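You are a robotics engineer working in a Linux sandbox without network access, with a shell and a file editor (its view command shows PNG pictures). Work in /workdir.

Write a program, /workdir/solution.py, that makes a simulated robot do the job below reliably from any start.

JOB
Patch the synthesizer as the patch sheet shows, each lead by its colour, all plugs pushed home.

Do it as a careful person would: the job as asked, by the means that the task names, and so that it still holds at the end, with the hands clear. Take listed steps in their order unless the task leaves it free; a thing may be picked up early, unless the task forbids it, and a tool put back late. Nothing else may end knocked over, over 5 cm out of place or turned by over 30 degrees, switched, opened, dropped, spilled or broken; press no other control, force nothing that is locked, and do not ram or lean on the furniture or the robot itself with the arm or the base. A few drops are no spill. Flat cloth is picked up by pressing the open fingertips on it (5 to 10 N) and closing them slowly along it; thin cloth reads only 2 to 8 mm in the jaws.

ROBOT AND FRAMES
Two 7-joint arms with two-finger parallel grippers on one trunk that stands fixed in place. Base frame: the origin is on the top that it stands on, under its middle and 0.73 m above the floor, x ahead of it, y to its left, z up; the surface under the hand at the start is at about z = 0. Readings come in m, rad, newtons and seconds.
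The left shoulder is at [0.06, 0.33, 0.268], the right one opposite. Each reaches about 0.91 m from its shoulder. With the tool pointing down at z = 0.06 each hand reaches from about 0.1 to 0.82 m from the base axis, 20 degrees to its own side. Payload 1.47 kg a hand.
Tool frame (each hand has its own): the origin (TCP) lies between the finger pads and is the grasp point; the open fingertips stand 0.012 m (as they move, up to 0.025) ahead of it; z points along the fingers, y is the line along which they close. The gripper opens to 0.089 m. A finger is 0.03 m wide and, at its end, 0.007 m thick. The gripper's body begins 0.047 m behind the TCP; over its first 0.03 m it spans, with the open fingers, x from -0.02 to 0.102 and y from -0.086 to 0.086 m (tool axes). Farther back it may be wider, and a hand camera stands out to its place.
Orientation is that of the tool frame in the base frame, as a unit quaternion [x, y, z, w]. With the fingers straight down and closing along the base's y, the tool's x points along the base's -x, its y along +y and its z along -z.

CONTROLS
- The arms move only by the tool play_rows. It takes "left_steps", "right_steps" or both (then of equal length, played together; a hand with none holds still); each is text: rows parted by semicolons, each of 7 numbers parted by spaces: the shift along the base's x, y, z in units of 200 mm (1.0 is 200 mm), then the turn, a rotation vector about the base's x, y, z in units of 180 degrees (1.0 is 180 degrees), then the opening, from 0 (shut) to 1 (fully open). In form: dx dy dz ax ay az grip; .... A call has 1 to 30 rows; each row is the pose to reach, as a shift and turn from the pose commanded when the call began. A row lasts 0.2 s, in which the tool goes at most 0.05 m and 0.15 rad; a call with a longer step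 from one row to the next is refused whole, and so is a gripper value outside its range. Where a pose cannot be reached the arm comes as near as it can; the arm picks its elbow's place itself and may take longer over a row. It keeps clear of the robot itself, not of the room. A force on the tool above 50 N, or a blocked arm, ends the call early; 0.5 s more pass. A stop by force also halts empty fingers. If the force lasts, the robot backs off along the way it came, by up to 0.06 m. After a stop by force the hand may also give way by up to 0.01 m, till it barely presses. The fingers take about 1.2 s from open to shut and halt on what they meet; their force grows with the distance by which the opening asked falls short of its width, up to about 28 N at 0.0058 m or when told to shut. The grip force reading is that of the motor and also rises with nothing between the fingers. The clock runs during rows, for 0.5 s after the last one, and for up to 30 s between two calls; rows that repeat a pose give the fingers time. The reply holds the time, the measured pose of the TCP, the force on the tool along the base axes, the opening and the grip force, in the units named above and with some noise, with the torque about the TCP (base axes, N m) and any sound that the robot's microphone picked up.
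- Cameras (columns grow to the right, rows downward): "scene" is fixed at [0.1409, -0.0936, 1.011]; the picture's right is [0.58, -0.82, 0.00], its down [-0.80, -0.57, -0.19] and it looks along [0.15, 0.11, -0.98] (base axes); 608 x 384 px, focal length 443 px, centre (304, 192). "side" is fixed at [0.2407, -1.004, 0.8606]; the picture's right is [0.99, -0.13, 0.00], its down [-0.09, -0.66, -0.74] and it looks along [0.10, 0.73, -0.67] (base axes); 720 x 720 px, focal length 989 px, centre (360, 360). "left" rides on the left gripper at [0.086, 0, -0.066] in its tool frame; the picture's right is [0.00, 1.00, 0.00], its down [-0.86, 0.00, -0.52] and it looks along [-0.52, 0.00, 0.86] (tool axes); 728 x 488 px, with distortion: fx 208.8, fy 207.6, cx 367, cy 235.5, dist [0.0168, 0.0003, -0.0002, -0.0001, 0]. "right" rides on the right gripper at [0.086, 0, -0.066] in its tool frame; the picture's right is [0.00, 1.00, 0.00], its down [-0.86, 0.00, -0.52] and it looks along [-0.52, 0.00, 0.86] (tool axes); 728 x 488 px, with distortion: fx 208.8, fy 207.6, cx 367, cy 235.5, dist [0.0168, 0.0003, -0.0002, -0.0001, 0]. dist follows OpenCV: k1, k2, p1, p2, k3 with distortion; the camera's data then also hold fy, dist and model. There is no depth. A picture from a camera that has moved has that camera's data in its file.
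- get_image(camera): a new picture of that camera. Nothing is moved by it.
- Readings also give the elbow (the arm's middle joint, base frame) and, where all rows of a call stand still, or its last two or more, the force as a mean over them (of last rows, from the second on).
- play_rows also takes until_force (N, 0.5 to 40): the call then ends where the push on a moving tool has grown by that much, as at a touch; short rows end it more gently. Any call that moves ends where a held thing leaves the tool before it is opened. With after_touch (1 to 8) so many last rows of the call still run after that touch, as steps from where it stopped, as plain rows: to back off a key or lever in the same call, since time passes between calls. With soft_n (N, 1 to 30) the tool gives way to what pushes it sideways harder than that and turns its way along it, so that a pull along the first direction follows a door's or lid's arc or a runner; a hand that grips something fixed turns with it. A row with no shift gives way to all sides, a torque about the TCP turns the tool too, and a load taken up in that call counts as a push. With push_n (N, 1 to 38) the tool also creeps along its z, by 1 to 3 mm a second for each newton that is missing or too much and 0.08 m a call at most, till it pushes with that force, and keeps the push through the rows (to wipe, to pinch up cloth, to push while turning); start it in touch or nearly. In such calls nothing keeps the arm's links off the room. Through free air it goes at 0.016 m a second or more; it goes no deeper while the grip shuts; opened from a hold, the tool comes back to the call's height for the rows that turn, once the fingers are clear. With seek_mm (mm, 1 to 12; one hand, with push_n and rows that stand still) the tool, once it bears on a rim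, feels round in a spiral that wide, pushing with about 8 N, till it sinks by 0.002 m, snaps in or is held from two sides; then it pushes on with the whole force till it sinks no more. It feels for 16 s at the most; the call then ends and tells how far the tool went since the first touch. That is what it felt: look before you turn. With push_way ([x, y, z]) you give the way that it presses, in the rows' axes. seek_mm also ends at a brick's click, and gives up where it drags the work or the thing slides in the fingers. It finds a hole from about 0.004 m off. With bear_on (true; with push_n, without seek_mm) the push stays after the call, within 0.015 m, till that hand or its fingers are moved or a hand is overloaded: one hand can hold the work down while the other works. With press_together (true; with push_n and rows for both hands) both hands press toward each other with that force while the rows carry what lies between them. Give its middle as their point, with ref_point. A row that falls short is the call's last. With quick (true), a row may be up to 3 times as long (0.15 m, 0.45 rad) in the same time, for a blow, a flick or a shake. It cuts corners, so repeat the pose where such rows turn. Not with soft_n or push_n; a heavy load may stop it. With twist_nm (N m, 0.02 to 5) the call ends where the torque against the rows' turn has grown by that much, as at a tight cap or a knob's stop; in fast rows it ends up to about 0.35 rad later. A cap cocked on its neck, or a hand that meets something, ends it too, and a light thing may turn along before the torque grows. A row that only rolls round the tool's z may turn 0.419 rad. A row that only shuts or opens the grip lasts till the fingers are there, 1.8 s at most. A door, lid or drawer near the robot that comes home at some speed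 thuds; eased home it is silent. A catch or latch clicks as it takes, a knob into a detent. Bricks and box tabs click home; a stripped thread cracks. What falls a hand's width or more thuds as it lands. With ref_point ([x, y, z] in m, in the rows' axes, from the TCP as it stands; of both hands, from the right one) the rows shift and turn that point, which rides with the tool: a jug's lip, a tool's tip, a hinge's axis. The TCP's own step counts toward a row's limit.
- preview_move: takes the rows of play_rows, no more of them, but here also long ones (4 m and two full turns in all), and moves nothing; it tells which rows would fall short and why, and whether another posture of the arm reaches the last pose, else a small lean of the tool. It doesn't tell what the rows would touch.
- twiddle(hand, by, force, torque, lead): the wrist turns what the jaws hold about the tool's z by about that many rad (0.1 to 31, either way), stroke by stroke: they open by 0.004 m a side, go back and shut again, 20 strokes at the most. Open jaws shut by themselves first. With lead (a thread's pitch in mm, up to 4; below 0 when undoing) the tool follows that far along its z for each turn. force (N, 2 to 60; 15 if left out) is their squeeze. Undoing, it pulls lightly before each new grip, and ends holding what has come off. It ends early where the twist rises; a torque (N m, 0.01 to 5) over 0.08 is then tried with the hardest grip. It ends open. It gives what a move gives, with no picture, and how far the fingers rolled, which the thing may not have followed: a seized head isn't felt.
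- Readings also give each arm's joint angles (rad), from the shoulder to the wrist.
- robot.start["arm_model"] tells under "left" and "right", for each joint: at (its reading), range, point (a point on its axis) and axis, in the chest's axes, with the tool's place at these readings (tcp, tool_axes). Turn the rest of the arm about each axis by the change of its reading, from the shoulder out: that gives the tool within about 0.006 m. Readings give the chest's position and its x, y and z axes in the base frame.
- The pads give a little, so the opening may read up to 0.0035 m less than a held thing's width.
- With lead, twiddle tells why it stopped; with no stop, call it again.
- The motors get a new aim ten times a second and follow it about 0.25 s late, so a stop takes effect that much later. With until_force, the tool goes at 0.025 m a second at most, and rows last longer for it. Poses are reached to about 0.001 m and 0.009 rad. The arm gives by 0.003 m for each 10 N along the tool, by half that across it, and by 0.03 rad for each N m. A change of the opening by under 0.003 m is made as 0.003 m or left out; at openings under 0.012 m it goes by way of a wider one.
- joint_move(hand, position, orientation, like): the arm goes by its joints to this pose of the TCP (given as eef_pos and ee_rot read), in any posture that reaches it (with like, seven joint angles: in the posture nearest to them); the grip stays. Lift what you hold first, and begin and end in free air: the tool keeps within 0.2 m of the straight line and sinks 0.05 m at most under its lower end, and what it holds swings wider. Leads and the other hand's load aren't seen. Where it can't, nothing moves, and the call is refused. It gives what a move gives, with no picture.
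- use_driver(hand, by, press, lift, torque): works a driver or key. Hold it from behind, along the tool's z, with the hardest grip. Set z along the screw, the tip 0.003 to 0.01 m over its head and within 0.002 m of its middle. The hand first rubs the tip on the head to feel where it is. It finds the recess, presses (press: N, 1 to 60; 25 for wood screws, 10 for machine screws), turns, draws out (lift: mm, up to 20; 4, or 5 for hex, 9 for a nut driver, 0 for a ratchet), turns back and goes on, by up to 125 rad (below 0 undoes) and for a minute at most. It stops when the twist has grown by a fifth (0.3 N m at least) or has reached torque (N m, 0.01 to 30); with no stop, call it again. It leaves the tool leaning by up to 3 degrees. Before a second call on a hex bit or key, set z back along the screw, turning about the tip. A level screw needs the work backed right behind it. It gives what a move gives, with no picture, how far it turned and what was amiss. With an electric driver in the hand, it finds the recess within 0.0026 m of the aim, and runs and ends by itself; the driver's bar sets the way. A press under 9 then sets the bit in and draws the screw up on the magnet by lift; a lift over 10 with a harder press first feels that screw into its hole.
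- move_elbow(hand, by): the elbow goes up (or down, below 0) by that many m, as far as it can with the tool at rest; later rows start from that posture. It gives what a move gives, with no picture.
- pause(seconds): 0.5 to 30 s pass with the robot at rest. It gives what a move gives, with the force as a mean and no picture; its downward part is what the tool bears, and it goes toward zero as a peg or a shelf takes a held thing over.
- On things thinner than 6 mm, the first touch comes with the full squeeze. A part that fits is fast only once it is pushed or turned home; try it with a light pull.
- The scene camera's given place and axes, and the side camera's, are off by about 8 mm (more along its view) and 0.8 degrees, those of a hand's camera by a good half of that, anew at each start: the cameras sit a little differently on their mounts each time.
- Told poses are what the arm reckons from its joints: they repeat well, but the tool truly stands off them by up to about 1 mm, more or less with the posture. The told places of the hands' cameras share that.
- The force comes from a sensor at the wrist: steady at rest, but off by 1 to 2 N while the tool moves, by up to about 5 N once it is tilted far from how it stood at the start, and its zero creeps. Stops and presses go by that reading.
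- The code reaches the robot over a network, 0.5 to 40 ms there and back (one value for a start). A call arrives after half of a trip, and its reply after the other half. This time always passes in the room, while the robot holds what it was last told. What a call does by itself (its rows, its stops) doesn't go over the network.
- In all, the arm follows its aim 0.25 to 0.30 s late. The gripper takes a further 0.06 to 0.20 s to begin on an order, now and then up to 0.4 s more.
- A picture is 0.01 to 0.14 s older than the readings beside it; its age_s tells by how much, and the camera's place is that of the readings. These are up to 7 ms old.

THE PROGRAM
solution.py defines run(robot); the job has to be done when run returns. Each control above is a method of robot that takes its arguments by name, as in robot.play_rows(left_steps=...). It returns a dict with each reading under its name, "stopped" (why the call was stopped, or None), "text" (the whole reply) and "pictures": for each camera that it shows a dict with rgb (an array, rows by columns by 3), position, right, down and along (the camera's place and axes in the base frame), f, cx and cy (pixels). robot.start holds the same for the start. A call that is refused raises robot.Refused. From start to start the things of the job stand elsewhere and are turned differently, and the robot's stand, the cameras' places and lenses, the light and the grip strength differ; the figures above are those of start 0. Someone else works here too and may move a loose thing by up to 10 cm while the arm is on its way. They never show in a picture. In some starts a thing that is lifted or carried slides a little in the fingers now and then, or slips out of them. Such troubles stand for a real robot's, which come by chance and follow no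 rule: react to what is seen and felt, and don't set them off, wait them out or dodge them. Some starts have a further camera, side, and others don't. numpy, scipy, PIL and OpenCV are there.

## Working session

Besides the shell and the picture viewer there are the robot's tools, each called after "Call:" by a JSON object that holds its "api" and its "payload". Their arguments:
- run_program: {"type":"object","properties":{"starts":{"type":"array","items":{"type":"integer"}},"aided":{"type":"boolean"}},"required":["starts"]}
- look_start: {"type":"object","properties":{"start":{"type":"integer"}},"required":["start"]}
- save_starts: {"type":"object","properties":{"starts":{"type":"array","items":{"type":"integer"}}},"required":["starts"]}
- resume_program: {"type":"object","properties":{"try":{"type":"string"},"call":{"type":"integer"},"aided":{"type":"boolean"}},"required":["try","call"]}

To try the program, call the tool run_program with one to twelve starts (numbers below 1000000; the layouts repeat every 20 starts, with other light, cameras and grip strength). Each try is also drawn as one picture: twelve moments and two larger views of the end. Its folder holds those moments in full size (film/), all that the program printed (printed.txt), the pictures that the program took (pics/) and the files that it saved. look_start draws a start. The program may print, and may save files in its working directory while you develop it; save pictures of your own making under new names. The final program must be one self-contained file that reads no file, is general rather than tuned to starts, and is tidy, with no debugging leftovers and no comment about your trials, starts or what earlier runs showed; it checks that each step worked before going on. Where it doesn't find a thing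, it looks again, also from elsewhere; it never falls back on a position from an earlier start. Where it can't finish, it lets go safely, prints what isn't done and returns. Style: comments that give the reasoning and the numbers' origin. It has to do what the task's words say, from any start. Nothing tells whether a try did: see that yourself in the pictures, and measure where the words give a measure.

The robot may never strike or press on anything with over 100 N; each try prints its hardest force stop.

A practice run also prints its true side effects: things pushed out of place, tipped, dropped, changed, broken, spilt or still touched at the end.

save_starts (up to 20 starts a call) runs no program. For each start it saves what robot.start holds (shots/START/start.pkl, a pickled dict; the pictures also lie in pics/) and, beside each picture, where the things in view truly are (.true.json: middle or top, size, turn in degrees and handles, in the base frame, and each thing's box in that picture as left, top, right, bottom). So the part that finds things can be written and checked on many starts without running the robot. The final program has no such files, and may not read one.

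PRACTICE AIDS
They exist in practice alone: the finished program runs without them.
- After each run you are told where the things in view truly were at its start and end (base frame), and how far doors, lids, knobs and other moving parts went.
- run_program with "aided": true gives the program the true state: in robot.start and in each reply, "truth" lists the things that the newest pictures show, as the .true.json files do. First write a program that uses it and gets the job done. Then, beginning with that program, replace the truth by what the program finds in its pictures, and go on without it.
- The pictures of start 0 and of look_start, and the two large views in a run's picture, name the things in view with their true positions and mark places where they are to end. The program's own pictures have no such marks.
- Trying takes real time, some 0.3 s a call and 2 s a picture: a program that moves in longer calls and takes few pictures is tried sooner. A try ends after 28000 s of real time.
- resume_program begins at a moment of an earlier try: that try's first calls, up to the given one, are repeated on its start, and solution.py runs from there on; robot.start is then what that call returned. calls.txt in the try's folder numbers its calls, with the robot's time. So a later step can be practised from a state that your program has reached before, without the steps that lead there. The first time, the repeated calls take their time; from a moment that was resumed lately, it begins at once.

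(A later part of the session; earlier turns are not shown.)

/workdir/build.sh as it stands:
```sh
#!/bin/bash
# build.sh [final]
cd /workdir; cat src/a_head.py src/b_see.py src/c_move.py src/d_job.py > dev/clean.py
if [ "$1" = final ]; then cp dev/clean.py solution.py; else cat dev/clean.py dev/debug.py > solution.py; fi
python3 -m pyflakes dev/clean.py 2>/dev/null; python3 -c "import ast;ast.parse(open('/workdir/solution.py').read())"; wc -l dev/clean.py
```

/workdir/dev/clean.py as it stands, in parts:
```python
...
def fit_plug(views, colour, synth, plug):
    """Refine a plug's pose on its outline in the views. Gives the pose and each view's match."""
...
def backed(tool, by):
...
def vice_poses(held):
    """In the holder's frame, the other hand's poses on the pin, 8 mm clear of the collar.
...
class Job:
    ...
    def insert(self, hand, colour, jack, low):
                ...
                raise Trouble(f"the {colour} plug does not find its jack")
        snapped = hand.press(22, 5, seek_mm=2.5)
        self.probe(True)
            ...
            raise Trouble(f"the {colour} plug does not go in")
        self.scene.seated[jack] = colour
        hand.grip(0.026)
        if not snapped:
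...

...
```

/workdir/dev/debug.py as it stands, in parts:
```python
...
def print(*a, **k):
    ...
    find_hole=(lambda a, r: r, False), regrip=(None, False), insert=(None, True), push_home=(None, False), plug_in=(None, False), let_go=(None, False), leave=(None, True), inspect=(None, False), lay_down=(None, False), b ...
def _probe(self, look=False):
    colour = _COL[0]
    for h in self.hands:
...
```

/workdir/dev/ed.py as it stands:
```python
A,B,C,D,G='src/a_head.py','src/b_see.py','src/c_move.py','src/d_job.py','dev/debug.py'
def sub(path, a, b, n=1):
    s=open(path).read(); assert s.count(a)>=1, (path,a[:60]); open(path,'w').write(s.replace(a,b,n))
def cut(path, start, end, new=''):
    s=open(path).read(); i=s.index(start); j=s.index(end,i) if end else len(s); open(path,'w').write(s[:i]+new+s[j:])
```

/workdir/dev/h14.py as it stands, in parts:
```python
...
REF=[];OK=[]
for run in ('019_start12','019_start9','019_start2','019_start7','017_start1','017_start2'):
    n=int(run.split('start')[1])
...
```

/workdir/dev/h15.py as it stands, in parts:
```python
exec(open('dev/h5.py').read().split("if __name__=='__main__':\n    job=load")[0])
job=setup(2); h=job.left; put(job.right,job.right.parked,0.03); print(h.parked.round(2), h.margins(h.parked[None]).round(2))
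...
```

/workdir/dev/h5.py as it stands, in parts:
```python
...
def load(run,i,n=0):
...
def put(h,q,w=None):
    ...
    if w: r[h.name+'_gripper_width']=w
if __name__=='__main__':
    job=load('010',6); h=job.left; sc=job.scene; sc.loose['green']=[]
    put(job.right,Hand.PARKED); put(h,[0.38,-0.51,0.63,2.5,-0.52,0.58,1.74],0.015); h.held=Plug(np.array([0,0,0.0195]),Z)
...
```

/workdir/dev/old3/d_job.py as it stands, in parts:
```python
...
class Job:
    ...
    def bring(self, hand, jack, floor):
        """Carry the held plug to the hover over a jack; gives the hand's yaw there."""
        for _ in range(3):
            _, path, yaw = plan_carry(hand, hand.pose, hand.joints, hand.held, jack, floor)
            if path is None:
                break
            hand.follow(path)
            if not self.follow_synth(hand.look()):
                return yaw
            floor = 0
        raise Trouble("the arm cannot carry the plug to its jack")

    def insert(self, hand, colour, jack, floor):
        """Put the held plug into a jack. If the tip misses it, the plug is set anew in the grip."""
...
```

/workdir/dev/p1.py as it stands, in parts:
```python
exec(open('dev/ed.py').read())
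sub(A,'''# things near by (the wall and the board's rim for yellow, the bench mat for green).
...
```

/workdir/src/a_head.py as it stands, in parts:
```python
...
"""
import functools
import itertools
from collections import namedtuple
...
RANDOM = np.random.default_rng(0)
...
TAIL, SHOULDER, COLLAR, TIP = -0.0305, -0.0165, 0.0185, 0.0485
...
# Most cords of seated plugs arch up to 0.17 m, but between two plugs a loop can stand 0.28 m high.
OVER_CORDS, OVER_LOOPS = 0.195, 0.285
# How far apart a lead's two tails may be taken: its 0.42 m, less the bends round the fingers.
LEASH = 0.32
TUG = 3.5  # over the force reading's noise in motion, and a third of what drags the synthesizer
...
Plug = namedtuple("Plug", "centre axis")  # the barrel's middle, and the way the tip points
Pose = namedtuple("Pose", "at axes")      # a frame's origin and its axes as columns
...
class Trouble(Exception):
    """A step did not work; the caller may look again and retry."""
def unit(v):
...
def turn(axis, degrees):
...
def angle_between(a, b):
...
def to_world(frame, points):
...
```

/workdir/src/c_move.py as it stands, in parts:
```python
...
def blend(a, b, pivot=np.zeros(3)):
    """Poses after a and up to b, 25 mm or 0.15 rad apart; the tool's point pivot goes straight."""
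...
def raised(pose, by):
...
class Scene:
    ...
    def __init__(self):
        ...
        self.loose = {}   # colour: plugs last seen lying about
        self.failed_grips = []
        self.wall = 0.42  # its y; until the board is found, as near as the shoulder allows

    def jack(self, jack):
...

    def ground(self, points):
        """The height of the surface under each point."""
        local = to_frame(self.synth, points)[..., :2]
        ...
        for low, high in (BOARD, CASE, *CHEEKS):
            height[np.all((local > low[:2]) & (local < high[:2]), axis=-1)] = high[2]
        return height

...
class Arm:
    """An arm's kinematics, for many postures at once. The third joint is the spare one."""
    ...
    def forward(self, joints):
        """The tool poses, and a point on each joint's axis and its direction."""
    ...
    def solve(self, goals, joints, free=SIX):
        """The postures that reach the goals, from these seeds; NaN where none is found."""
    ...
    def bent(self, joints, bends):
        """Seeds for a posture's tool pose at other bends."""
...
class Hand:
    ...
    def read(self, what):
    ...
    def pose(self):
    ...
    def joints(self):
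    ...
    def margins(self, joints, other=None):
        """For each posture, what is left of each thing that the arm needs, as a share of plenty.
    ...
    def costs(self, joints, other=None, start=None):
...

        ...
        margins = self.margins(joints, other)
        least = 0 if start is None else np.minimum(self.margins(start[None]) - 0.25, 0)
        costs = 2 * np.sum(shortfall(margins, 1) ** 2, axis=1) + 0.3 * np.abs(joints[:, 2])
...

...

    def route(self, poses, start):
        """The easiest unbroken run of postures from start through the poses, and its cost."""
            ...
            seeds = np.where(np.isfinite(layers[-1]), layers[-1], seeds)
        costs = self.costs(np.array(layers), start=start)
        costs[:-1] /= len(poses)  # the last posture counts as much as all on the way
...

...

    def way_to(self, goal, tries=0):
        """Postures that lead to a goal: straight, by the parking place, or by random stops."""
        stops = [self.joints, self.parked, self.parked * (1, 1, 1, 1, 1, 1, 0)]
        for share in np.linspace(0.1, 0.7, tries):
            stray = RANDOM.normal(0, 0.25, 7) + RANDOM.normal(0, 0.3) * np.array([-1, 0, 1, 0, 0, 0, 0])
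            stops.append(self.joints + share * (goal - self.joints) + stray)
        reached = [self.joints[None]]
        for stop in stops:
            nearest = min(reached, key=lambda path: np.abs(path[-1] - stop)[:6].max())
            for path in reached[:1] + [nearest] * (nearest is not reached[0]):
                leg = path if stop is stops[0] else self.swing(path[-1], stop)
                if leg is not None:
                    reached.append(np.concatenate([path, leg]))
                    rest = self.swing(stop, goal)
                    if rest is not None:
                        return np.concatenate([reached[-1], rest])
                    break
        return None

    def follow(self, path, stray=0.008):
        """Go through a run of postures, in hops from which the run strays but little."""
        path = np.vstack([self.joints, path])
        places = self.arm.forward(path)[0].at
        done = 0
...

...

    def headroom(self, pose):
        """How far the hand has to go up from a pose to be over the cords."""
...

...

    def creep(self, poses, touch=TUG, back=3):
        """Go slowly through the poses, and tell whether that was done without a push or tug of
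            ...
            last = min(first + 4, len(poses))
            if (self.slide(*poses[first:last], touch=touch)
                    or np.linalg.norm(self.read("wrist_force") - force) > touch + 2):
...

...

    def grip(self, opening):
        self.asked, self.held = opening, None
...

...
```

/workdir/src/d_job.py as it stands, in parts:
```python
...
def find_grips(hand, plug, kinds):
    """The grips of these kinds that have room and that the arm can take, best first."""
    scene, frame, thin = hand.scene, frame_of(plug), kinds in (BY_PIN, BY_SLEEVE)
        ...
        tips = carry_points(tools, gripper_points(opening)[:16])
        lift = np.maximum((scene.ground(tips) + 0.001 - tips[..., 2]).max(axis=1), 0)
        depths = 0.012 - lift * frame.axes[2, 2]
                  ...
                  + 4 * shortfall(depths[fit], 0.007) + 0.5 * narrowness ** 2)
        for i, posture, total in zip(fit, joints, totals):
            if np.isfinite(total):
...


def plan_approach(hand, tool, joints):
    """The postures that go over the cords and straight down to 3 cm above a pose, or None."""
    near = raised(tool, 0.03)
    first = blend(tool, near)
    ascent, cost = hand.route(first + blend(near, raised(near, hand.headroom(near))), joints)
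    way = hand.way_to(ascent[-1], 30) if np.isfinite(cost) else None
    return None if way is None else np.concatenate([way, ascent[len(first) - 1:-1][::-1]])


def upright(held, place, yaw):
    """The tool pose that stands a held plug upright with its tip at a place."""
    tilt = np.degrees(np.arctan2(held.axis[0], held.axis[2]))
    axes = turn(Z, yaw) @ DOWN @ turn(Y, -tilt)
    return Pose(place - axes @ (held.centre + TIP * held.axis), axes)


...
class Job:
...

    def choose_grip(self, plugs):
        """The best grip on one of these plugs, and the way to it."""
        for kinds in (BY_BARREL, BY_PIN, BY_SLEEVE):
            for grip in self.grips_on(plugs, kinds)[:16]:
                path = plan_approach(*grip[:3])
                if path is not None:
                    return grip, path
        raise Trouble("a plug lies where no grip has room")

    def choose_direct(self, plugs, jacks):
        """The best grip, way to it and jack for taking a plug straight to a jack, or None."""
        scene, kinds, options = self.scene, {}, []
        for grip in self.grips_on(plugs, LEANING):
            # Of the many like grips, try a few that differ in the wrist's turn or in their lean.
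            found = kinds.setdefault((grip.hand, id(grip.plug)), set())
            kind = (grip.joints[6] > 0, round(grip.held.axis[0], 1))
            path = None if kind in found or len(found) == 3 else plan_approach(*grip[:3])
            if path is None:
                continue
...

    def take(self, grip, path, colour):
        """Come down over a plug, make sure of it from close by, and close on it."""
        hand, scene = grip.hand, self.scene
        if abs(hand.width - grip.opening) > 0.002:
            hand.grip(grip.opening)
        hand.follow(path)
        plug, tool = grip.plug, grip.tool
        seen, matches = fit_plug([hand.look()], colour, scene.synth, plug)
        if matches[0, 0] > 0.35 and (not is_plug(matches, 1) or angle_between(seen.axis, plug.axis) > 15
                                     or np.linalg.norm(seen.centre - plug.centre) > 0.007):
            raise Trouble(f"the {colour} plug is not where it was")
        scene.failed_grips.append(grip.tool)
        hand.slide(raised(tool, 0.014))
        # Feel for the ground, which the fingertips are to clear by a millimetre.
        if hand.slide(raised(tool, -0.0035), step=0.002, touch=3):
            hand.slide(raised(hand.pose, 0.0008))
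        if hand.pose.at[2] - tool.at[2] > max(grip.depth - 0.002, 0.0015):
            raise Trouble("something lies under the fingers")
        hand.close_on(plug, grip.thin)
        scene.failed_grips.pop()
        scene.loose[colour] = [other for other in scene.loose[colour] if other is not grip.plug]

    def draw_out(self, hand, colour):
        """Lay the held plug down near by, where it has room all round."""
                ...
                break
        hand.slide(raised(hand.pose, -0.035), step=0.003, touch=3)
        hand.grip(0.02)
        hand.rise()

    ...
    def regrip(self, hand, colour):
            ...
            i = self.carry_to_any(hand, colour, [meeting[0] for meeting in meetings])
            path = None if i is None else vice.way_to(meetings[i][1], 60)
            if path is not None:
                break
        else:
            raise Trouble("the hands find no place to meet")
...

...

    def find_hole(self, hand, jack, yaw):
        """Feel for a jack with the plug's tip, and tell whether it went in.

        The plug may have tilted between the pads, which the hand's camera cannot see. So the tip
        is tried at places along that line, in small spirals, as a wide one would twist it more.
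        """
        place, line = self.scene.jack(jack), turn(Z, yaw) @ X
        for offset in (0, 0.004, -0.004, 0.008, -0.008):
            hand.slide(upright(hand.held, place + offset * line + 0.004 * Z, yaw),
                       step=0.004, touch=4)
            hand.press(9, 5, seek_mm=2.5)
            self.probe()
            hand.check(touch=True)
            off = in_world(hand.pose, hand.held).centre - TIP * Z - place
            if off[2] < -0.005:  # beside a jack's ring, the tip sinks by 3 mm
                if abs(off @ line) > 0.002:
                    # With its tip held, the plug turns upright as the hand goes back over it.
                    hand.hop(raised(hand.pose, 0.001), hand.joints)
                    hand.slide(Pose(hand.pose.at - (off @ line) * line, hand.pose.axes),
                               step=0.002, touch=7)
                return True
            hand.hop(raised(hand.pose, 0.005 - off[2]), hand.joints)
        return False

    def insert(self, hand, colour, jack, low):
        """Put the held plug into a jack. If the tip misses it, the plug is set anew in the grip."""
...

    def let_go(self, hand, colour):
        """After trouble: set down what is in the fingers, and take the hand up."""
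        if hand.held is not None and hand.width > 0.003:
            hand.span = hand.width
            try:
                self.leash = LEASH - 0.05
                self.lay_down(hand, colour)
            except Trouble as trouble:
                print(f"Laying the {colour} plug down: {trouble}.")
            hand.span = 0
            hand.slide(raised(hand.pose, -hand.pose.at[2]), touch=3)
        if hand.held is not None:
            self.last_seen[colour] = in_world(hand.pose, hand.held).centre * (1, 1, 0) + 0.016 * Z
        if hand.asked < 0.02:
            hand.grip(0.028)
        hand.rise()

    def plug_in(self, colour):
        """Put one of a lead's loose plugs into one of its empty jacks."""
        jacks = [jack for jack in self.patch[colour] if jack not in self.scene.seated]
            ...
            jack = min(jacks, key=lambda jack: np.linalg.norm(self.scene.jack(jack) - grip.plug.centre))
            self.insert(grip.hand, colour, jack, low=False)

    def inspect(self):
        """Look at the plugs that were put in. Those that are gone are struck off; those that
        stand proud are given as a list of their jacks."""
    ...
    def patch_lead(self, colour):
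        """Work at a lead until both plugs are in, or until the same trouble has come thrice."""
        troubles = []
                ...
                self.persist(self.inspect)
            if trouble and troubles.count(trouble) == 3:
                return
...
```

```bash
cd /workdir; cat > dev/p2.py <<'E'
exec(open('dev/ed.py').read())
cut(C,'    def way_to(self','    def follow(self','''    def way_to(self, goal, tries=0):
        """Postures that lead to a goal: straight, by the parking place, or by random stops."""
        path = self.swing(self.joints, goal)
        if path is not None:
            return path
        stops = [self.parked, self.parked * (1, 1, 1, 1, 1, 1, 0)]
        for share in np.linspace(0.1, 0.7, tries):
            stray = RANDOM.normal(0, 0.25, 7) + RANDOM.normal(0, 0.3) * np.array([-1, 0, 1, 0, 0, 0, 0])
            stops.append(self.joints + share * (goal - self.joints) + stray)
        reached = [self.joints[None]]
        for stop in stops:
            nearest = np.argmin([np.abs(path[-1] - stop)[:6].max() for path in reached])
            for path in (reached[i] for i in sorted({0, nearest})):
                leg = self.swing(path[-1], stop)
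                if leg is not None:
                    reached.append(np.concatenate([path, leg]))
                    rest = self.swing(stop, goal)
                    if rest is not None:
                        return np.concatenate([reached[-1][1:], rest])
                    break
        return None

''')
cut(C,'        for _ in range(3):\n            path = self.way_to(self.parked, 100)','    def headroom','''        for _ in range(3):
            path = self.way_to(self.parked, 150)
            if path is not None:
                self.follow(path)
                return
            # There is more room higher up and toward the parking place.
            parked = self.arm.forward(self.parked)[0].at[0]
            self.glide(Pose(self.pose.at + 0.05 * unit(unit(parked - self.pose.at) + Z), self.pose.axes))
        raise Trouble(f"the {self.name} arm has no clear way back")

''')
sub(C,'''    def ground(self, points):
        """The height of the surface under each point."""''','''    def ground(self, points, margin=0):
        """The height of the highest surface within a margin of each point's plumb line."""''')
sub(C,'''            height[np.all((local > low[:2]) & (local < high[:2]), axis=-1)] = high[2]''',
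'''            height[np.all((local + margin > low[:2]) & (local - margin < high[:2]), axis=-1)] = high[2]''')
sub(C,'''        self.failed_grips = []
''','''        self.failed_grips = []  # where the fingertips were in the grips that came to nothing
''')
sub(C,'''    def creep(self, poses, touch=TUG, back=3):''','''    def creep(self, poses, touch=TUG, back=3, step=0.01):''')
sub(C,'''            if (self.slide(*poses[first:last], touch=touch)''','''            if (self.slide(*poses[first:last], step=step, touch=touch)''')
sub(C,'''    def grip(self, opening):''','''    def feel_down(self, by, step=0.002):
        """Go down until something is touched, and tell whether it was. As a stop takes 0.25 s to
        act, steps of 2 mm keep the push on something hard under 20 N."""
        count = int(by / (25 * step)) + 1
        return any(self.slide(raised(self.pose, -by / count), step=step, touch=3) for _ in range(count))

    def grip(self, opening):''')

# grips
sub(D,'''        lift = np.maximum((scene.ground(tips) + 0.001 - tips[..., 2]).max(axis=1), 0)''',
'''        lift = np.maximum((scene.ground(tips, 0.004) + 0.001 - tips[..., 2]).max(axis=1), 0)''')
cut(D,'''        for i, posture, total in zip(fit, joints, totals):''','def plan_approach','''        for tips in scene.failed_grips:
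            off = np.linalg.norm(poses.at[fit] + 0.025 * poses.axes[fit, :, 2] - tips, axis=1)
            totals += 2 * (off < 0.015) + 1.5 * (off < 0.06)
        for i, posture, total in zip(fit, joints, totals):
            if np.isfinite(total):
                tool = Pose(poses.at[i], poses.axes[i])
                grips.append(Grip(hand, tool, posture, opening, plug, in_tool(tool, plug),
                                  depths[i], thin, total))
    return grips


''')
sub(D,'''    """The grips of these kinds that have room and that the arm can take, best first."""''','''    """The grips of these kinds that have room and that the arm can take."""''')
cut(D,'def plan_approach','def upright','''def plan_approach(hand, tool, joints):
    """The postures that go over the cords and straight down toward a pose, or None.

    They end 3 cm above it at least, and with the hand still higher than a seated plug.
    """
    near = raised(tool, max(OVER_PLUGS - to_world(tool, hand.outline)[:, 2].min(), 0.03))
    first = blend(tool, near)
    ascent, cost = hand.route(first + blend(near, raised(near, hand.headroom(near))), joints)
    way = hand.way_to(ascent[-1], 30) if np.isfinite(cost) else None
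    return None if way is None else np.concatenate([way, ascent[len(first) - 1:-1][::-1]])


''')
sub(A,'''OVER_CORDS, OVER_LOOPS = 0.195, 0.285''','''OVER_PLUGS, OVER_CORDS, OVER_LOOPS = 0.125, 0.195, 0.285''')

cut(D,'    def choose_grip(self','    def choose_direct','''    def choose_grip(self, plugs):
        """The best grip on one of these plugs, and the way to it."""
        grips = []
        for kinds, extra, enough in ((BY_BARREL, 0, 5), (BY_PIN, 4, 6), (BY_SLEEVE, 5, np.inf)):
            grips += [grip._replace(cost=grip.cost + extra) for grip in self.grips_on(plugs, kinds)]
            grips.sort(key=lambda grip: grip.cost)
            tried = []
            while grips and grips[0].cost < enough and len(tried) < 16:
                grip = grips.pop(0)
                # Where one grip has no way to it, those with much the same posture have none.
                if not any(np.abs(grip.joints - joints).max() < 0.15 for joints in tried):
                    path = plan_approach(*grip[:3])
                    if path is not None:
                        return grip, path
                    tried.append(grip.joints)
        raise Trouble("a plug lies where no grip has room")

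''')
cut(D,'    def take(self','    def draw_out','''    def take(self, grip, path, colour):
        """Come down over a plug, make sure of it from close by, and close on it."""
        hand, scene, plug, tool = grip.hand, self.scene, grip.plug, grip.tool
        if abs(hand.width - grip.opening) > 0.002:
            hand.grip(grip.opening)
        scene.failed_grips.append(to_world(tool, 0.025 * Z))  # struck off once it has served
        hand.follow(path, 0.005)
        if not hand.creep(blend(hand.pose, raised(tool, 0.03)), touch=4, step=0.004):
            raise Trouble("something is in the hand's way")
        seen, matches = fit_plug([hand.look()], colour, scene.synth, plug)
        if matches[0, 0] > 0.35 and (matches[0, 1] < 0.42 or angle_between(seen.axis, plug.axis) > 15
                                     or np.linalg.norm(seen.centre - plug.centre) > 0.007):
            scene.failed_grips.pop()
            raise Trouble(f"the {colour} plug is not where it was")
        # Feel for the ground, which the fingertips are to clear by a millimetre.
        if hand.slide(raised(tool, 0.02), step=0.002, touch=3) or hand.feel_down(0.0235):
            hand.slide(raised(hand.pose, 0.0008))
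        if hand.pose.at[2] - tool.at[2] > max(grip.depth - 0.0015, 0.0015):
            raise Trouble("something lies under the fingers")
        hand.close_on(plug, grip.thin)
        scene.loose[colour] = [other for other in scene.loose[colour] if other is not grip.plug]

''')
sub(D,'''        hand.slide(raised(hand.pose, -0.035), step=0.003, touch=3)
        hand.grip(0.02)''','''        hand.feel_down(0.035)
        hand.grip(0.02)''')
sub(D,'''            self.insert(grip.hand, colour, jack, low=False)

''','''            self.insert(grip.hand, colour, jack, low=False)
        self.scene.failed_grips.pop()

''')

cut(D,'    def find_hole(self','    def insert(self','''    def find_hole(self, hand, jack, yaw):
        """Feel for a jack with the plug's tip, and tell whether it went in.

        The plug may have tilted between the pads, which the hand's camera cannot see, so the tip
        is tried mostly along that line. It only taps, as rubbing would tilt the plug further.
        """
        place, axes = self.scene.jack(jack), turn(Z, yaw)
        taps = itertools.product(np.arange(-0.010, 0.011, 0.002), (0, 0.0016, -0.0016), [0.003])
        for tap in sorted(taps, key=lambda tap: np.hypot(tap[0], 3.5 * tap[1]))[:23]:
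            hand.slide(upright(hand.held, place + axes @ tap, yaw), step=0.004, touch=4)
            hand.feel_down(0.0115, step=0.0005)
            self.probe()
            depth = place[2] + TIP - in_world(hand.pose, hand.held).centre[2]
            if depth > 0.0055:  # beside a jack's ring, the tip sinks by 3 mm
                if abs(tap[0]) > 0.003:
                    # With its tip held, the plug turns upright as the hand goes back over it.
                    hand.slide(Pose(hand.pose.at - tap[0] * axes[:, 0], hand.pose.axes),
                               step=0.001, touch=5)
                return True
            hand.slide(raised(hand.pose, 0.003 + depth))
        return False

''')
cut(D,'    def let_go(self','    def plug_in(self','''    def let_go(self, hand, colour):
        """After trouble: set down what is in the fingers, and take the hand up."""
        if hand.held is not None and hand.width > 0.003:
            hand.span = hand.width
            try:
                self.leash = LEASH - 0.05
                self.lay_down(hand, colour)
            except Trouble as trouble:
                print(f"Laying the {colour} plug down: {trouble}.")
            hand.span = 0
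            with contextlib.suppress(Trouble):  # whatever stops it, the plug is as low as it goes
                hand.feel_down(hand.pose.at[2])
        if hand.held is not None:
            self.last_seen[colour] = in_world(hand.pose, hand.held).centre * (1, 1, 0) + 0.016 * Z
        if hand.asked < 0.02:
            hand.grip(0.028)
        hand.rise()

''')
sub(A,'import functools\n','import contextlib\nimport functools\n')
sub(D,'''troubles.count(trouble) == 3''','''troubles.count(trouble) == 4''')
sub(D,'''until the same trouble has come thrice''','''until one trouble has come four times''')
sub(D,'''            path = None if i is None else vice.way_to(meetings[i][1], 60)
            if path is not None:
                break
''','''            if i is None:
                continue
            swing = blend(hand.pose, compose(hand.pose, along_plug(hand.held)), hand.held.centre)
            path = vice.way_to(meetings[i][1], 60)
            if path is not None and np.isfinite(hand.route(swing, hand.joints)[1]):
                break
''')
E
python3 dev/p2.py; ./build.sh; sed -n '/def regrip/,/def bring/p' src/d_job.py
```

```text
2001 dev/clean.py
    def regrip(self, hand, colour):
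        """While the other hand holds the pin like a vice, swing the fingers in line with the plug."""
        vice = hand.other
        vice.grip(0.04)
        for skip in range(0, 24, 4):
            meetings = plan_meetings(hand, self.leash_of(colour))[skip:]
            i = self.carry_to_any(hand, colour, [meeting[0] for meeting in meetings])
            if i is None:
                continue
            swing = blend(hand.pose, compose(hand.pose, along_plug(hand.held)), hand.held.centre)
            path = vice.way_to(meetings[i][1], 60)
            if path is not None and np.isfinite(hand.route(swing, hand.joints)[1]):
                break
        else:
            raise Trouble("the hands find no place to meet")
        choice = meetings[i][2]
        vice.follow(path)
        self.probe()
        on_pin = compose(hand.pose, vice_poses(hand.held)[choice])
        vice.glide(backed(on_pin, 0.03))
        if vice.slide(on_pin, step=0.005, touch=6):
            raise Trouble("something is in the other hand's way")
        vice.close_on(in_world(hand.pose, hand.held), thin=True)
        plug = in_world(vice.pose, vice.held)
        along, pivot = compose(hand.pose, along_plug(in_tool(hand.pose, plug))), hand.held.centre
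        hand.grip(0.026)
        hand.glide(along, pivot)
        hand.slide(along)
        hand.close_on(plug)
        vice.grip(0.03)
        vice.glide(backed(vice.pose, 0.07))
        vice.park()

    def bring(self, hand, colour, jack, low):
```

```bash
cd /workdir; sed -n 572,604p dev/old4/d_job.py; grep -A1 -h "first touch" runs/017_start1/log.txt | grep -v NOTE | sed -E "s/^\[ *[0-9]+\] *//; s/q \[[^]]*\]//; s/  +/ /g; s/'hardest press[^']*'//; s/; the commanded.*//" | cut -c1-260 | head -14
```

```text
                if self.follow_synth(hand.look()) is False:
                    raise Trouble("the synthesizer is not where it was")
                if np.linalg.norm(scene.jack(jack) - to_world(synth, JACKS[jack])) < 0.008:
                    return yaw
            low = False
        raise Trouble("the arm cannot carry the plug to its jack")

    def insert(self, hand, colour, jack, low):
        """Put the held plug into a jack. If the tip misses it, the plug is set anew in the grip."""
        scene = self.scene
        for seek in (6, 10, 12):
            yaw = self.bring(hand, colour, jack, low)
            hand.slide(upright(hand.held, scene.jack(jack) + 0.004 * Z, yaw), step=0.004, touch=4)
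            self.probe(colour)
            snapped = hand.press(22, 5, seek_mm=seek)
            self.probe(colour, True)
            hand.check(touch=True)
            if snapped or in_world(hand.pose, hand.held).centre[2] - TIP < PANEL_Z - 0.012:
                break
            print(f"The {colour} plug did not find its jack.")
            hand.hop(raised(hand.pose, 0.015), hand.joints)
            if seek < 12:
                self.regrip(hand, colour)
            low = False
        else:
            raise Trouble("the plug does not find its jack")
        scene.seated[jack] = colour
        hand.grip(0.026)
        if not snapped:
            self.push_home(hand, jack, yaw)
        self.leave(hand, colour)

    def probe(self, colour, look=False):
play_ r #76 t141 [0.3439, 0.002, 0.1096] F [0.5, 0.3, 0.8] w 0.0152 ['the right tool went since the first touch: [-0.0004, 0.0001, -0.0072]', 'stopped in row 5 (right hand): it sank and bears again, or is held from two sides
probe c[0.3641 0.0021 0.0881] ax[ 0.013 0.004 -1. ] [('r', [0.364, 0.002, 0.087], -88.0, 1), ('r', [0.306, -0.262, 0.017], -31.0, 83)]
--
play_ r #77 t156 [0.3433, 0.0024, 0.0954] F [0.8, -0.2, 1.0] w 0.0152 ['the right tool went since the first touch: [-0.0005, 0.0003, -0.0142]', 'heard: snap', 'stopped in row 5 (right hand): it sank and bears again, or is held from two sides
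view 20 right [ 0.24 -0. 0.085]
--
play_ r #156 t302 [0.3093, 0.1523, 0.1148] F [0.6, 0.4, 0.9] w 0.0147 ['the right tool went since the first touch: [-0.0007, 0.0001, -0.007]', 'stopped in row 5 (right hand): it sank and bears again, or is held from two sides
probe c[0.3095 0.152 0.087 ] ax[ 0.01 -0.002 -1. ] [('r', [0.365, 0.002, 0.076], -86.0, 0), ('r', [0.309, 0.152, 0.087], 21.0, 1)]
--
play_ r #157 t309 [0.3093, 0.1515, 0.1034] F [0.5, -0.3, 1.4] w 0.0147 ['the right tool went since the first touch: [0.0003, -0.001, -0.0113]', 'heard: snap', 'stopped in row 5 (right hand): it sank and bears again, or is held from two sides
view 28 right [0.296 0.067 0.163]
--
play_ l #209 t410 [0.2856, 0.0051, 0.1086] F [1.2, 0.1, 1.5] w 0.0152 ['the left tool went since the first touch: [-0.0006, -0.0004, -0.0075]', 'stopped in row 5 (left hand): it sank and bears again, or is held from two sides
probe c[0.3092 0.0013 0.0889] ax[ 0.031 -0.003 -1. ] [('g', [0.267, 0.306, 0.018], -152.0, 81), ('g', [0.309, 0.002, 0.087], -107.0, 1)]
```

```bash
cd /workdir; cat > dev/p3.py <<'E'
exec(open('dev/ed.py').read())
cut(D,'        snapped = hand.press(22, 5, seek_mm=2.5)','        self.scene.seated[jack] = colour\n        hand.grip(0.026)','''        # A light push takes the pin 19 mm down to the jack's spring, and a firm one past it.
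        for force in (9, 22):
            snapped = hand.press(force, 5, seek_mm=2.5)
            self.probe()
            hand.check(touch=True)
            if snapped:
                break
            off = in_world(hand.pose, hand.held).centre - self.scene.jack(jack)
            if off[2] > TIP - 0.012 or np.linalg.norm(off[:2]) > 0.005:
                hand.hop(raised(hand.pose, 0.005), hand.joints)
                raise Trouble(f"the {colour} plug does not go in")
''')
sub(D,'''            swing = blend(hand.pose, compose(hand.pose, along_plug(hand.held)), hand.held.centre)
            path = vice.way_to(meetings[i][1], 60)
            if path is not None and np.isfinite(hand.route(swing, hand.joints)[1]):
                break
        else:
            raise Trouble("the hands find no place to meet")
        choice = meetings[i][2]
        vice.follow(path)
        self.probe()
        on_pin = compose(hand.pose, vice_poses(hand.held)[choice])
''','''            _, waiting, choice = meetings[i]
            on_pin = compose(hand.pose, vice_poses(hand.held)[choice])
            closing, cost = vice.route(blend(backed(on_pin, 0.08), on_pin), waiting)
            swing = blend(hand.pose, compose(hand.pose, along_plug(hand.held)), hand.held.centre)
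            if np.isfinite(cost) and np.isfinite(hand.route(swing, hand.joints, closing[-1:])[1]):
                path = vice.way_to(waiting, 60)
                if path is not None:
                    break
        else:
            raise Trouble("the hands find no place to meet")
        vice.follow(path)
        self.probe()
''')
sub(C,'    def route(self, poses, start):','    def route(self, poses, start, other=None):')
sub(C,'self.costs(np.array(layers), start=start)','self.costs(np.array(layers), other, start)')
sub(C,'np.minimum(self.margins(start[None]) - 0.25, 0)','np.minimum(self.margins(start[None], other) - 0.25, 0)')
sub(G,"def _probe(self, look=False):","def _probe(self, look=False):\n    if 'truth' not in self.robot.start: return")
E
python3 dev/p3.py; ./build.sh; cat > dev/h16.py <<'E'
exec(open('dev/h5.py').read().split("if __name__=='__main__':\n    job=load")[0])
def gs(g): return g and '%s open %.3f cost %.2f held %s ax %s q %s z %s'%(g.hand.name,g.opening,g.cost,g.held.centre.round(3),g.held.axis.round(2),g.joints.round(2),g.tool.axes[:,2].round(2))
job=load('019_start2',22,2); sc=job.scene
for h in job.hands: put(h,h.parked,0.03)
p=Plug(np.array([0.4115,0.113,0.0366])-0.0085*np.array([-0.18,0.714,-0.676]),np.array([-0.18,0.714,-0.676])); sc.loose['green']=[p]
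for k in (BY_BARREL,BY_PIN,BY_SLEEVE):
    g=job.grips_on([p],k); print(len(g),[gs(x) for x in g[:2]])
for _ in range(5):
    t=time.time(); g,path=job.choose_grip([p]); print(gs(g),'%.1f'%(time.time()-t)); sc.failed_grips.append(to_world(g.tool,0.025*Z))
E
python3 dev/h16.py
```

```text
2007 dev/clean.py
420 ['left open 0.030 cost 0.78 held [-0.017 -0.     0.016] ax [-0.91 -0.   -0.42] q [ 0.64  0.39 -0.6   2.53  1.66  1.37 -2.68] z [ 0.07 -0.93 -0.37]', 'left open 0.030 cost 0.78 held [-0.004 -0.     0.017] ax [0.91 0.   0.42] q [ 1.04  0.15 -0.6   2.47  0.76  0.62  1.53] z [-0.08 -0.32 -0.94]']
193 ['left open 0.023 cost 0.89 held [0.026 0.    0.027] ax [-0.98 -0.   -0.21] q [ 1.04  0.32 -0.9   2.66  1.81  1.1  -2.74] z [ 0.2  -0.79 -0.58]', 'left open 0.023 cost 1.38 held [-0.038  0.     0.008] ax [0.91 0.   0.42] q [ 1.1   0.1  -0.6   2.63  0.93  0.35  1.46] z [ 0.07 -0.29 -0.95]']
52 ['left open 0.023 cost 2.50 held [0.036 0.    0.03 ] ax [0.98 0.   0.21] q [ 1.31  0.12 -0.9   2.47  1.07  0.72  1.27] z [-0.04 -0.52 -0.85]', 'left open 0.023 cost 2.50 held [-0.036 -0.     0.03 ] ax [-0.98 -0.    0.21] q [ 1.31  0.12 -0.9   2.47  1.07  0.71 -1.87] z [-0.04 -0.52 -0.85]']
left open 0.030 cost 1.31 held [-0.003 -0.     0.02 ] ax [ 0.75 -0.    0.66] q [ 0.84  0.13 -0.3   2.42  0.16  0.61  2.01] z [-0.03 -0.04 -1.  ] 0.7
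left open 0.030 cost 4.81 held [-0.003 -0.     0.02 ] ax [ 0.75 -0.    0.66] q [ 0.84  0.13 -0.3   2.42  0.16  0.61  2.01] z [-0.03 -0.04 -1.  ] 0.8Traceback (most recent call last):
  File "/workdir/dev/h16.py", line 9, in <module>
    t=time.time(); g,path=job.choose_grip([p]); print(gs(g),'%.1f'%(time.time()-t)); sc.failed_grips.append(to_world(g.tool,0.025*Z))
                          ~~~~~~~~~~~~~~~^^^^^
  File "<string>", line 1590, in choose_grip
Trouble: a plug lies where no grip has room
```

```bash
cd /workdir; cat > dev/h17.py <<'E'
exec(open('dev/h16.py').read().split("for k in")[0])
G=job.grips_on([p],BY_BARREL); tried=[]; n=0
for g in G:
    if any(np.abs(g.joints-j).max()<0.15 for j in tried): continue
    tried.append(g.joints); h=g.hand; t=time.time()
    near = raised(g.tool, max(OVER_PLUGS - to_world(g.tool, h.outline)[:, 2].min(), 0.03))
    poses=blend(g.tool,near)+blend(near,raised(near,h.headroom(near)))
    a,c=h.route(poses,g.joints); way=h.way_to(a[-1],30) if np.isfinite(c) else None
    top=h.arm.solve(poses[-1],h.arm.bent(g.joints,Arm.BENDS)); ok=np.isfinite(top).all(1); m=h.margins(top[ok]) if ok.any() else np.zeros((1,7))
    print('%.2f'%g.cost,g.hand.name,g.tool.axes[:,2].round(2),'route %.1f'%c,way is not None,m[m.min(1).argmax()].round(1),'%.2fs'%(time.time()-t)); n+=1
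    if n>24: break
E
python3 dev/h17.py
```

```text
0.78 left [ 0.07 -0.93 -0.37] route inf False [0.8 7.7 2.1 4.6 8.2 3.  2.4] 0.01s
0.78 left [-0.08 -0.32 -0.94] route inf False [2.6 7.9 1.4 6.5 7.6 5.5 1.1] 0.01s
0.78 left [-0.08 -0.32 -0.94] route inf False [2.6 7.9 1.4 6.7 7.6 5.5 1.1] 0.01s
0.84 left [-0.31 -0.33 -0.89] route inf False [0.1 6.8 3.4 7.3 8.7 6.6 1.5] 0.01s
0.84 left [-0.31 -0.33 -0.89] route inf False [0.1 6.8 3.4 7.3 8.7 6.6 1.5] 0.01s
0.93 left [-0.02 -0.5  -0.86] route inf False [1.8 8.  2.4 6.7 8.6 4.6 2.2] 0.01s
0.93 left [-0.02 -0.5  -0.86] route inf False [1.8 8.  2.4 6.7 8.6 4.6 2.2] 0.01s
0.99 left [-0.31 -0.58 -0.75] route inf False [0.4 6.6 3.1 6.6 9.2 5.9 1.6] 0.01s
0.99 left [-0.31 -0.58 -0.75] route inf False [0.4 6.6 3.1 6.9 9.2 5.9 1.6] 0.01s
1.06 left [-0.31 -0.08 -0.95] route inf False [-0.1  7.   3.8  7.9  7.5  6.4  1.4] 0.01s
1.21 left [ 0.28 -0.88 -0.38] route inf False [1.6 8.1 1.3 3.2 7.4 2.  2. ] 0.01s
1.31 left [-0.03 -0.04 -1.  ] route 1.2 True [1.5 8.2 2.4 7.1 7.3 5.9 1.2] 0.06s
1.38 left [-0.04  0.05 -1.  ] route 1.1 True [1.  8.2 2.7 7.3 6.8 6.1 1.3] 0.06s
1.47 left [ 0.07 -0.29 -0.95] route inf False [1.9 8.4 2.7 6.4 8.6 4.6 2. ] 0.01s
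1.47 left [ 0.07 -0.29 -0.95] route inf False [1.9 8.4 2.7 6.8 8.6 4.6 2. ] 0.01s
1.57 left [-0.4   0.04 -0.92] route 0.4 False [1.4 6.6 2.9 8.  6.9 6.4 1.5] 1.19s
1.70 left [-0.09 -0.95 -0.29] route inf False [0.2 6.9 2.5 5.2 8.5 3.8 1.5] 0.01s
1.71 left [-0.63 -0.35 -0.69] route 0.5 False [1.5 4.9 3.6 8.5 9.1 6.  1.6] 1.04s
1.71 left [-0.63 -0.35 -0.69] route 0.5 False [1.5 4.9 3.6 8.5 9.1 6.  1.6] 0.65s
1.85 left [ 0.1  -0.03 -0.99] route 1.2 True [2.7 8.3 1.8 6.7 7.3 5.3 1.1] 0.06s
2.00 left [-0.04  0.22 -0.97] route 1.5 True [0.5 8.1 3.4 7.6 5.8 4.9 1.3] 0.06s
2.03 left [-0.14  0.1  -0.98] route 2.3 True [0.3 7.8 3.4 7.6 6.4 4.9 1.4] 0.06s
2.10 right [-0.08 -0.32 -0.94] route inf False [ 4.9  5.9  1.7  6.9 -0.   2.8 -0.2] 0.02s
2.10 right [-0.08 -0.32 -0.94] route inf False [ 5.6  5.9  1.7  7.  -0.   2.9 -0.2] 0.02s
2.16 right [-0.02 -0.5  -0.86] route inf False [0. 0. 0. 0. 0. 0. 0.] 0.02s
```

```bash
cd /workdir; cat > dev/h17.py <<'E'
exec(open('dev/h16.py').read().split("for k in")[0])
G=job.grips_on([p],BY_BARREL); g=[g for g in G if abs(g.tool.axes[1,2]+0.32)<0.02][0]; h=g.hand
near = raised(g.tool, max(OVER_PLUGS - to_world(g.tool, h.outline)[:, 2].min(), 0.03))
poses=blend(g.tool,near)+blend(near,raised(near,h.headroom(near)))
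seeds=h.arm.bent(g.joints,Arm.BENDS); print(g.joints.round(2))
for P in poses:
    L=h.arm.solve(P,seeds); seeds=np.where(np.isfinite(L),L,seeds); m=h.margins(np.nan_to_num(L))
    print('%.2f'%P.at[2],' | '.join('nan' if np.isnan(q[0]) else '%d:%.1f q1 %.1f q2 %.1f'%(k.argmin(),k.min(),q[0],q[1]) for q,k in zip(L,m)))
E
python3 dev/h17.py
```

```text
[ 1.04  0.15 -0.6   2.47  0.76  0.62  1.53]
0.08 0:0.6 q1 1.3 q2 0.1 | 0:0.3 q1 1.0 q2 0.1 | 0:0.1 q1 0.7 q2 0.1 | 0:-0.0 q1 0.4 q2 0.1 | 0:-0.2 q1 0.1 q2 0.1 | 0:-0.3 q1 -0.2 q2 0.1 | 0:-0.6 q1 -0.5 q2 0.1
0.11 0:-0.4 q1 1.3 q2 -0.0 | 0:-0.3 q1 1.0 q2 -0.0 | 0:-0.3 q1 0.7 q2 -0.0 | 0:-0.3 q1 0.4 q2 -0.0 | 0:-0.3 q1 0.1 q2 -0.0 | 0:-0.2 q1 -0.2 q2 -0.0 | 0:-0.2 q1 -0.5 q2 -0.0
0.13 0:-1.2 q1 1.3 q2 -0.1 | 0:-0.9 q1 1.0 q2 -0.1 | 0:-0.7 q1 0.7 q2 -0.1 | 0:-0.5 q1 0.4 q2 -0.1 | 0:-0.3 q1 0.1 q2 -0.1 | 0:-0.1 q1 -0.2 q2 -0.1 | 0:0.2 q1 -0.5 q2 -0.1
0.16 0:-1.9 q1 1.3 q2 -0.2 | 0:-1.4 q1 1.0 q2 -0.1 | 0:-1.0 q1 0.7 q2 -0.1 | 0:-0.7 q1 0.4 q2 -0.1 | 0:-0.4 q1 0.1 q2 -0.1 | 0:-0.0 q1 -0.2 q2 -0.1 | 0:0.5 q1 -0.5 q2 -0.2
0.18 0:-2.5 q1 1.3 q2 -0.3 | 0:-1.8 q1 1.0 q2 -0.2 | 0:-1.3 q1 0.7 q2 -0.2 | 0:-0.9 q1 0.4 q2 -0.2 | 0:-0.5 q1 0.1 q2 -0.2 | 0:0.0 q1 -0.2 q2 -0.2 | 0:0.8 q1 -0.5 q2 -0.2
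0.20 0:-3.0 q1 1.3 q2 -0.3 | 0:-2.1 q1 1.0 q2 -0.2 | 0:-1.5 q1 0.7 q2 -0.2 | 0:-1.0 q1 0.4 q2 -0.2 | 0:-0.5 q1 0.1 q2 -0.2 | 0:0.1 q1 -0.2 q2 -0.2 | 0:1.2 q1 -0.6 q2 -0.3
0.22 0:-3.2 q1 1.4 q2 -0.4 | 0:-2.3 q1 1.0 q2 -0.3 | 0:-1.7 q1 0.7 q2 -0.2 | 0:-1.1 q1 0.4 q2 -0.2 | 0:-0.5 q1 0.1 q2 -0.2 | 0:0.3 q1 -0.3 q2 -0.3 | 6:1.5 q1 -0.6 q2 -0.4
0.25 0:-3.2 q1 1.4 q2 -0.4 | 0:-2.4 q1 1.0 q2 -0.3 | 0:-1.8 q1 0.7 q2 -0.3 | 0:-1.1 q1 0.4 q2 -0.2 | 0:-0.4 q1 0.1 q2 -0.3 | 0:0.5 q1 -0.3 q2 -0.3 | 6:1.4 q1 -0.6 q2 -0.4
0.27 0:-3.3 q1 1.4 q2 -0.5 | 0:-2.4 q1 1.0 q2 -0.3 | 0:-1.9 q1 0.7 q2 -0.3 | 0:-1.1 q1 0.4 q2 -0.3 | 0:-0.3 q1 0.0 q2 -0.3 | 0:0.6 q1 -0.3 q2 -0.3 | 6:1.4 q1 -0.7 q2 -0.4
0.29 0:-3.4 q1 1.4 q2 -0.5 | 0:-2.4 q1 1.1 q2 -0.3 | 0:-1.8 q1 0.7 q2 -0.3 | 0:-1.1 q1 0.4 q2 -0.3 | 0:-0.3 q1 0.0 q2 -0.3 | 0:0.7 q1 -0.3 q2 -0.3 | 6:1.2 q1 -0.7 q2 -0.5
0.32 0:-3.5 q1 1.5 q2 -0.5 | 0:-2.4 q1 1.1 q2 -0.3 | 0:-1.8 q1 0.7 q2 -0.3 | 0:-1.1 q1 0.4 q2 -0.3 | 0:-0.2 q1 0.0 q2 -0.3 | 0:0.8 q1 -0.3 q2 -0.3 | 6:1.1 q1 -0.8 q2 -0.5
```

```bash
cd /workdir; sed -i 's/len(tried) < 16:/len(tried) < 60:/' src/d_job.py; ./build.sh; python3 dev/h16.py | tail -5
```

```text
2007 dev/clean.py
left open 0.030 cost 1.31 held [-0.003 -0.     0.02 ] ax [ 0.75 -0.    0.66] q [ 0.84  0.13 -0.3   2.42  0.16  0.61  2.01] z [-0.03 -0.04 -1.  ] 0.7
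left open 0.030 cost 4.81 held [-0.003 -0.     0.02 ] ax [ 0.75 -0.    0.66] q [ 0.84  0.13 -0.3   2.42  0.16  0.61  2.01] z [-0.03 -0.04 -1.  ] 0.8
left open 0.030 cost 8.31 held [-0.003 -0.     0.02 ] ax [ 0.75 -0.    0.66] q [ 0.84  0.13 -0.3   2.42  0.16  0.61  2.01] z [-0.03 -0.04 -1.  ] 1.3
right open 0.023 cost 11.01 held [-0.038  0.     0.008] ax [0.91 0.   0.42] q [ 1.02  0.78 -0.    1.44 -0.24  1.14 -0.67] z [ 0.07 -0.29 -0.95] 1.3
right open 0.023 cost 12.80 held [0.035 0.    0.028] ax [0.98 0.   0.21] q [ 1.02  0.73 -0.    1.41 -0.38  1.4  -0.65] z [ 0.12 -0.49 -0.86] 1.3
```

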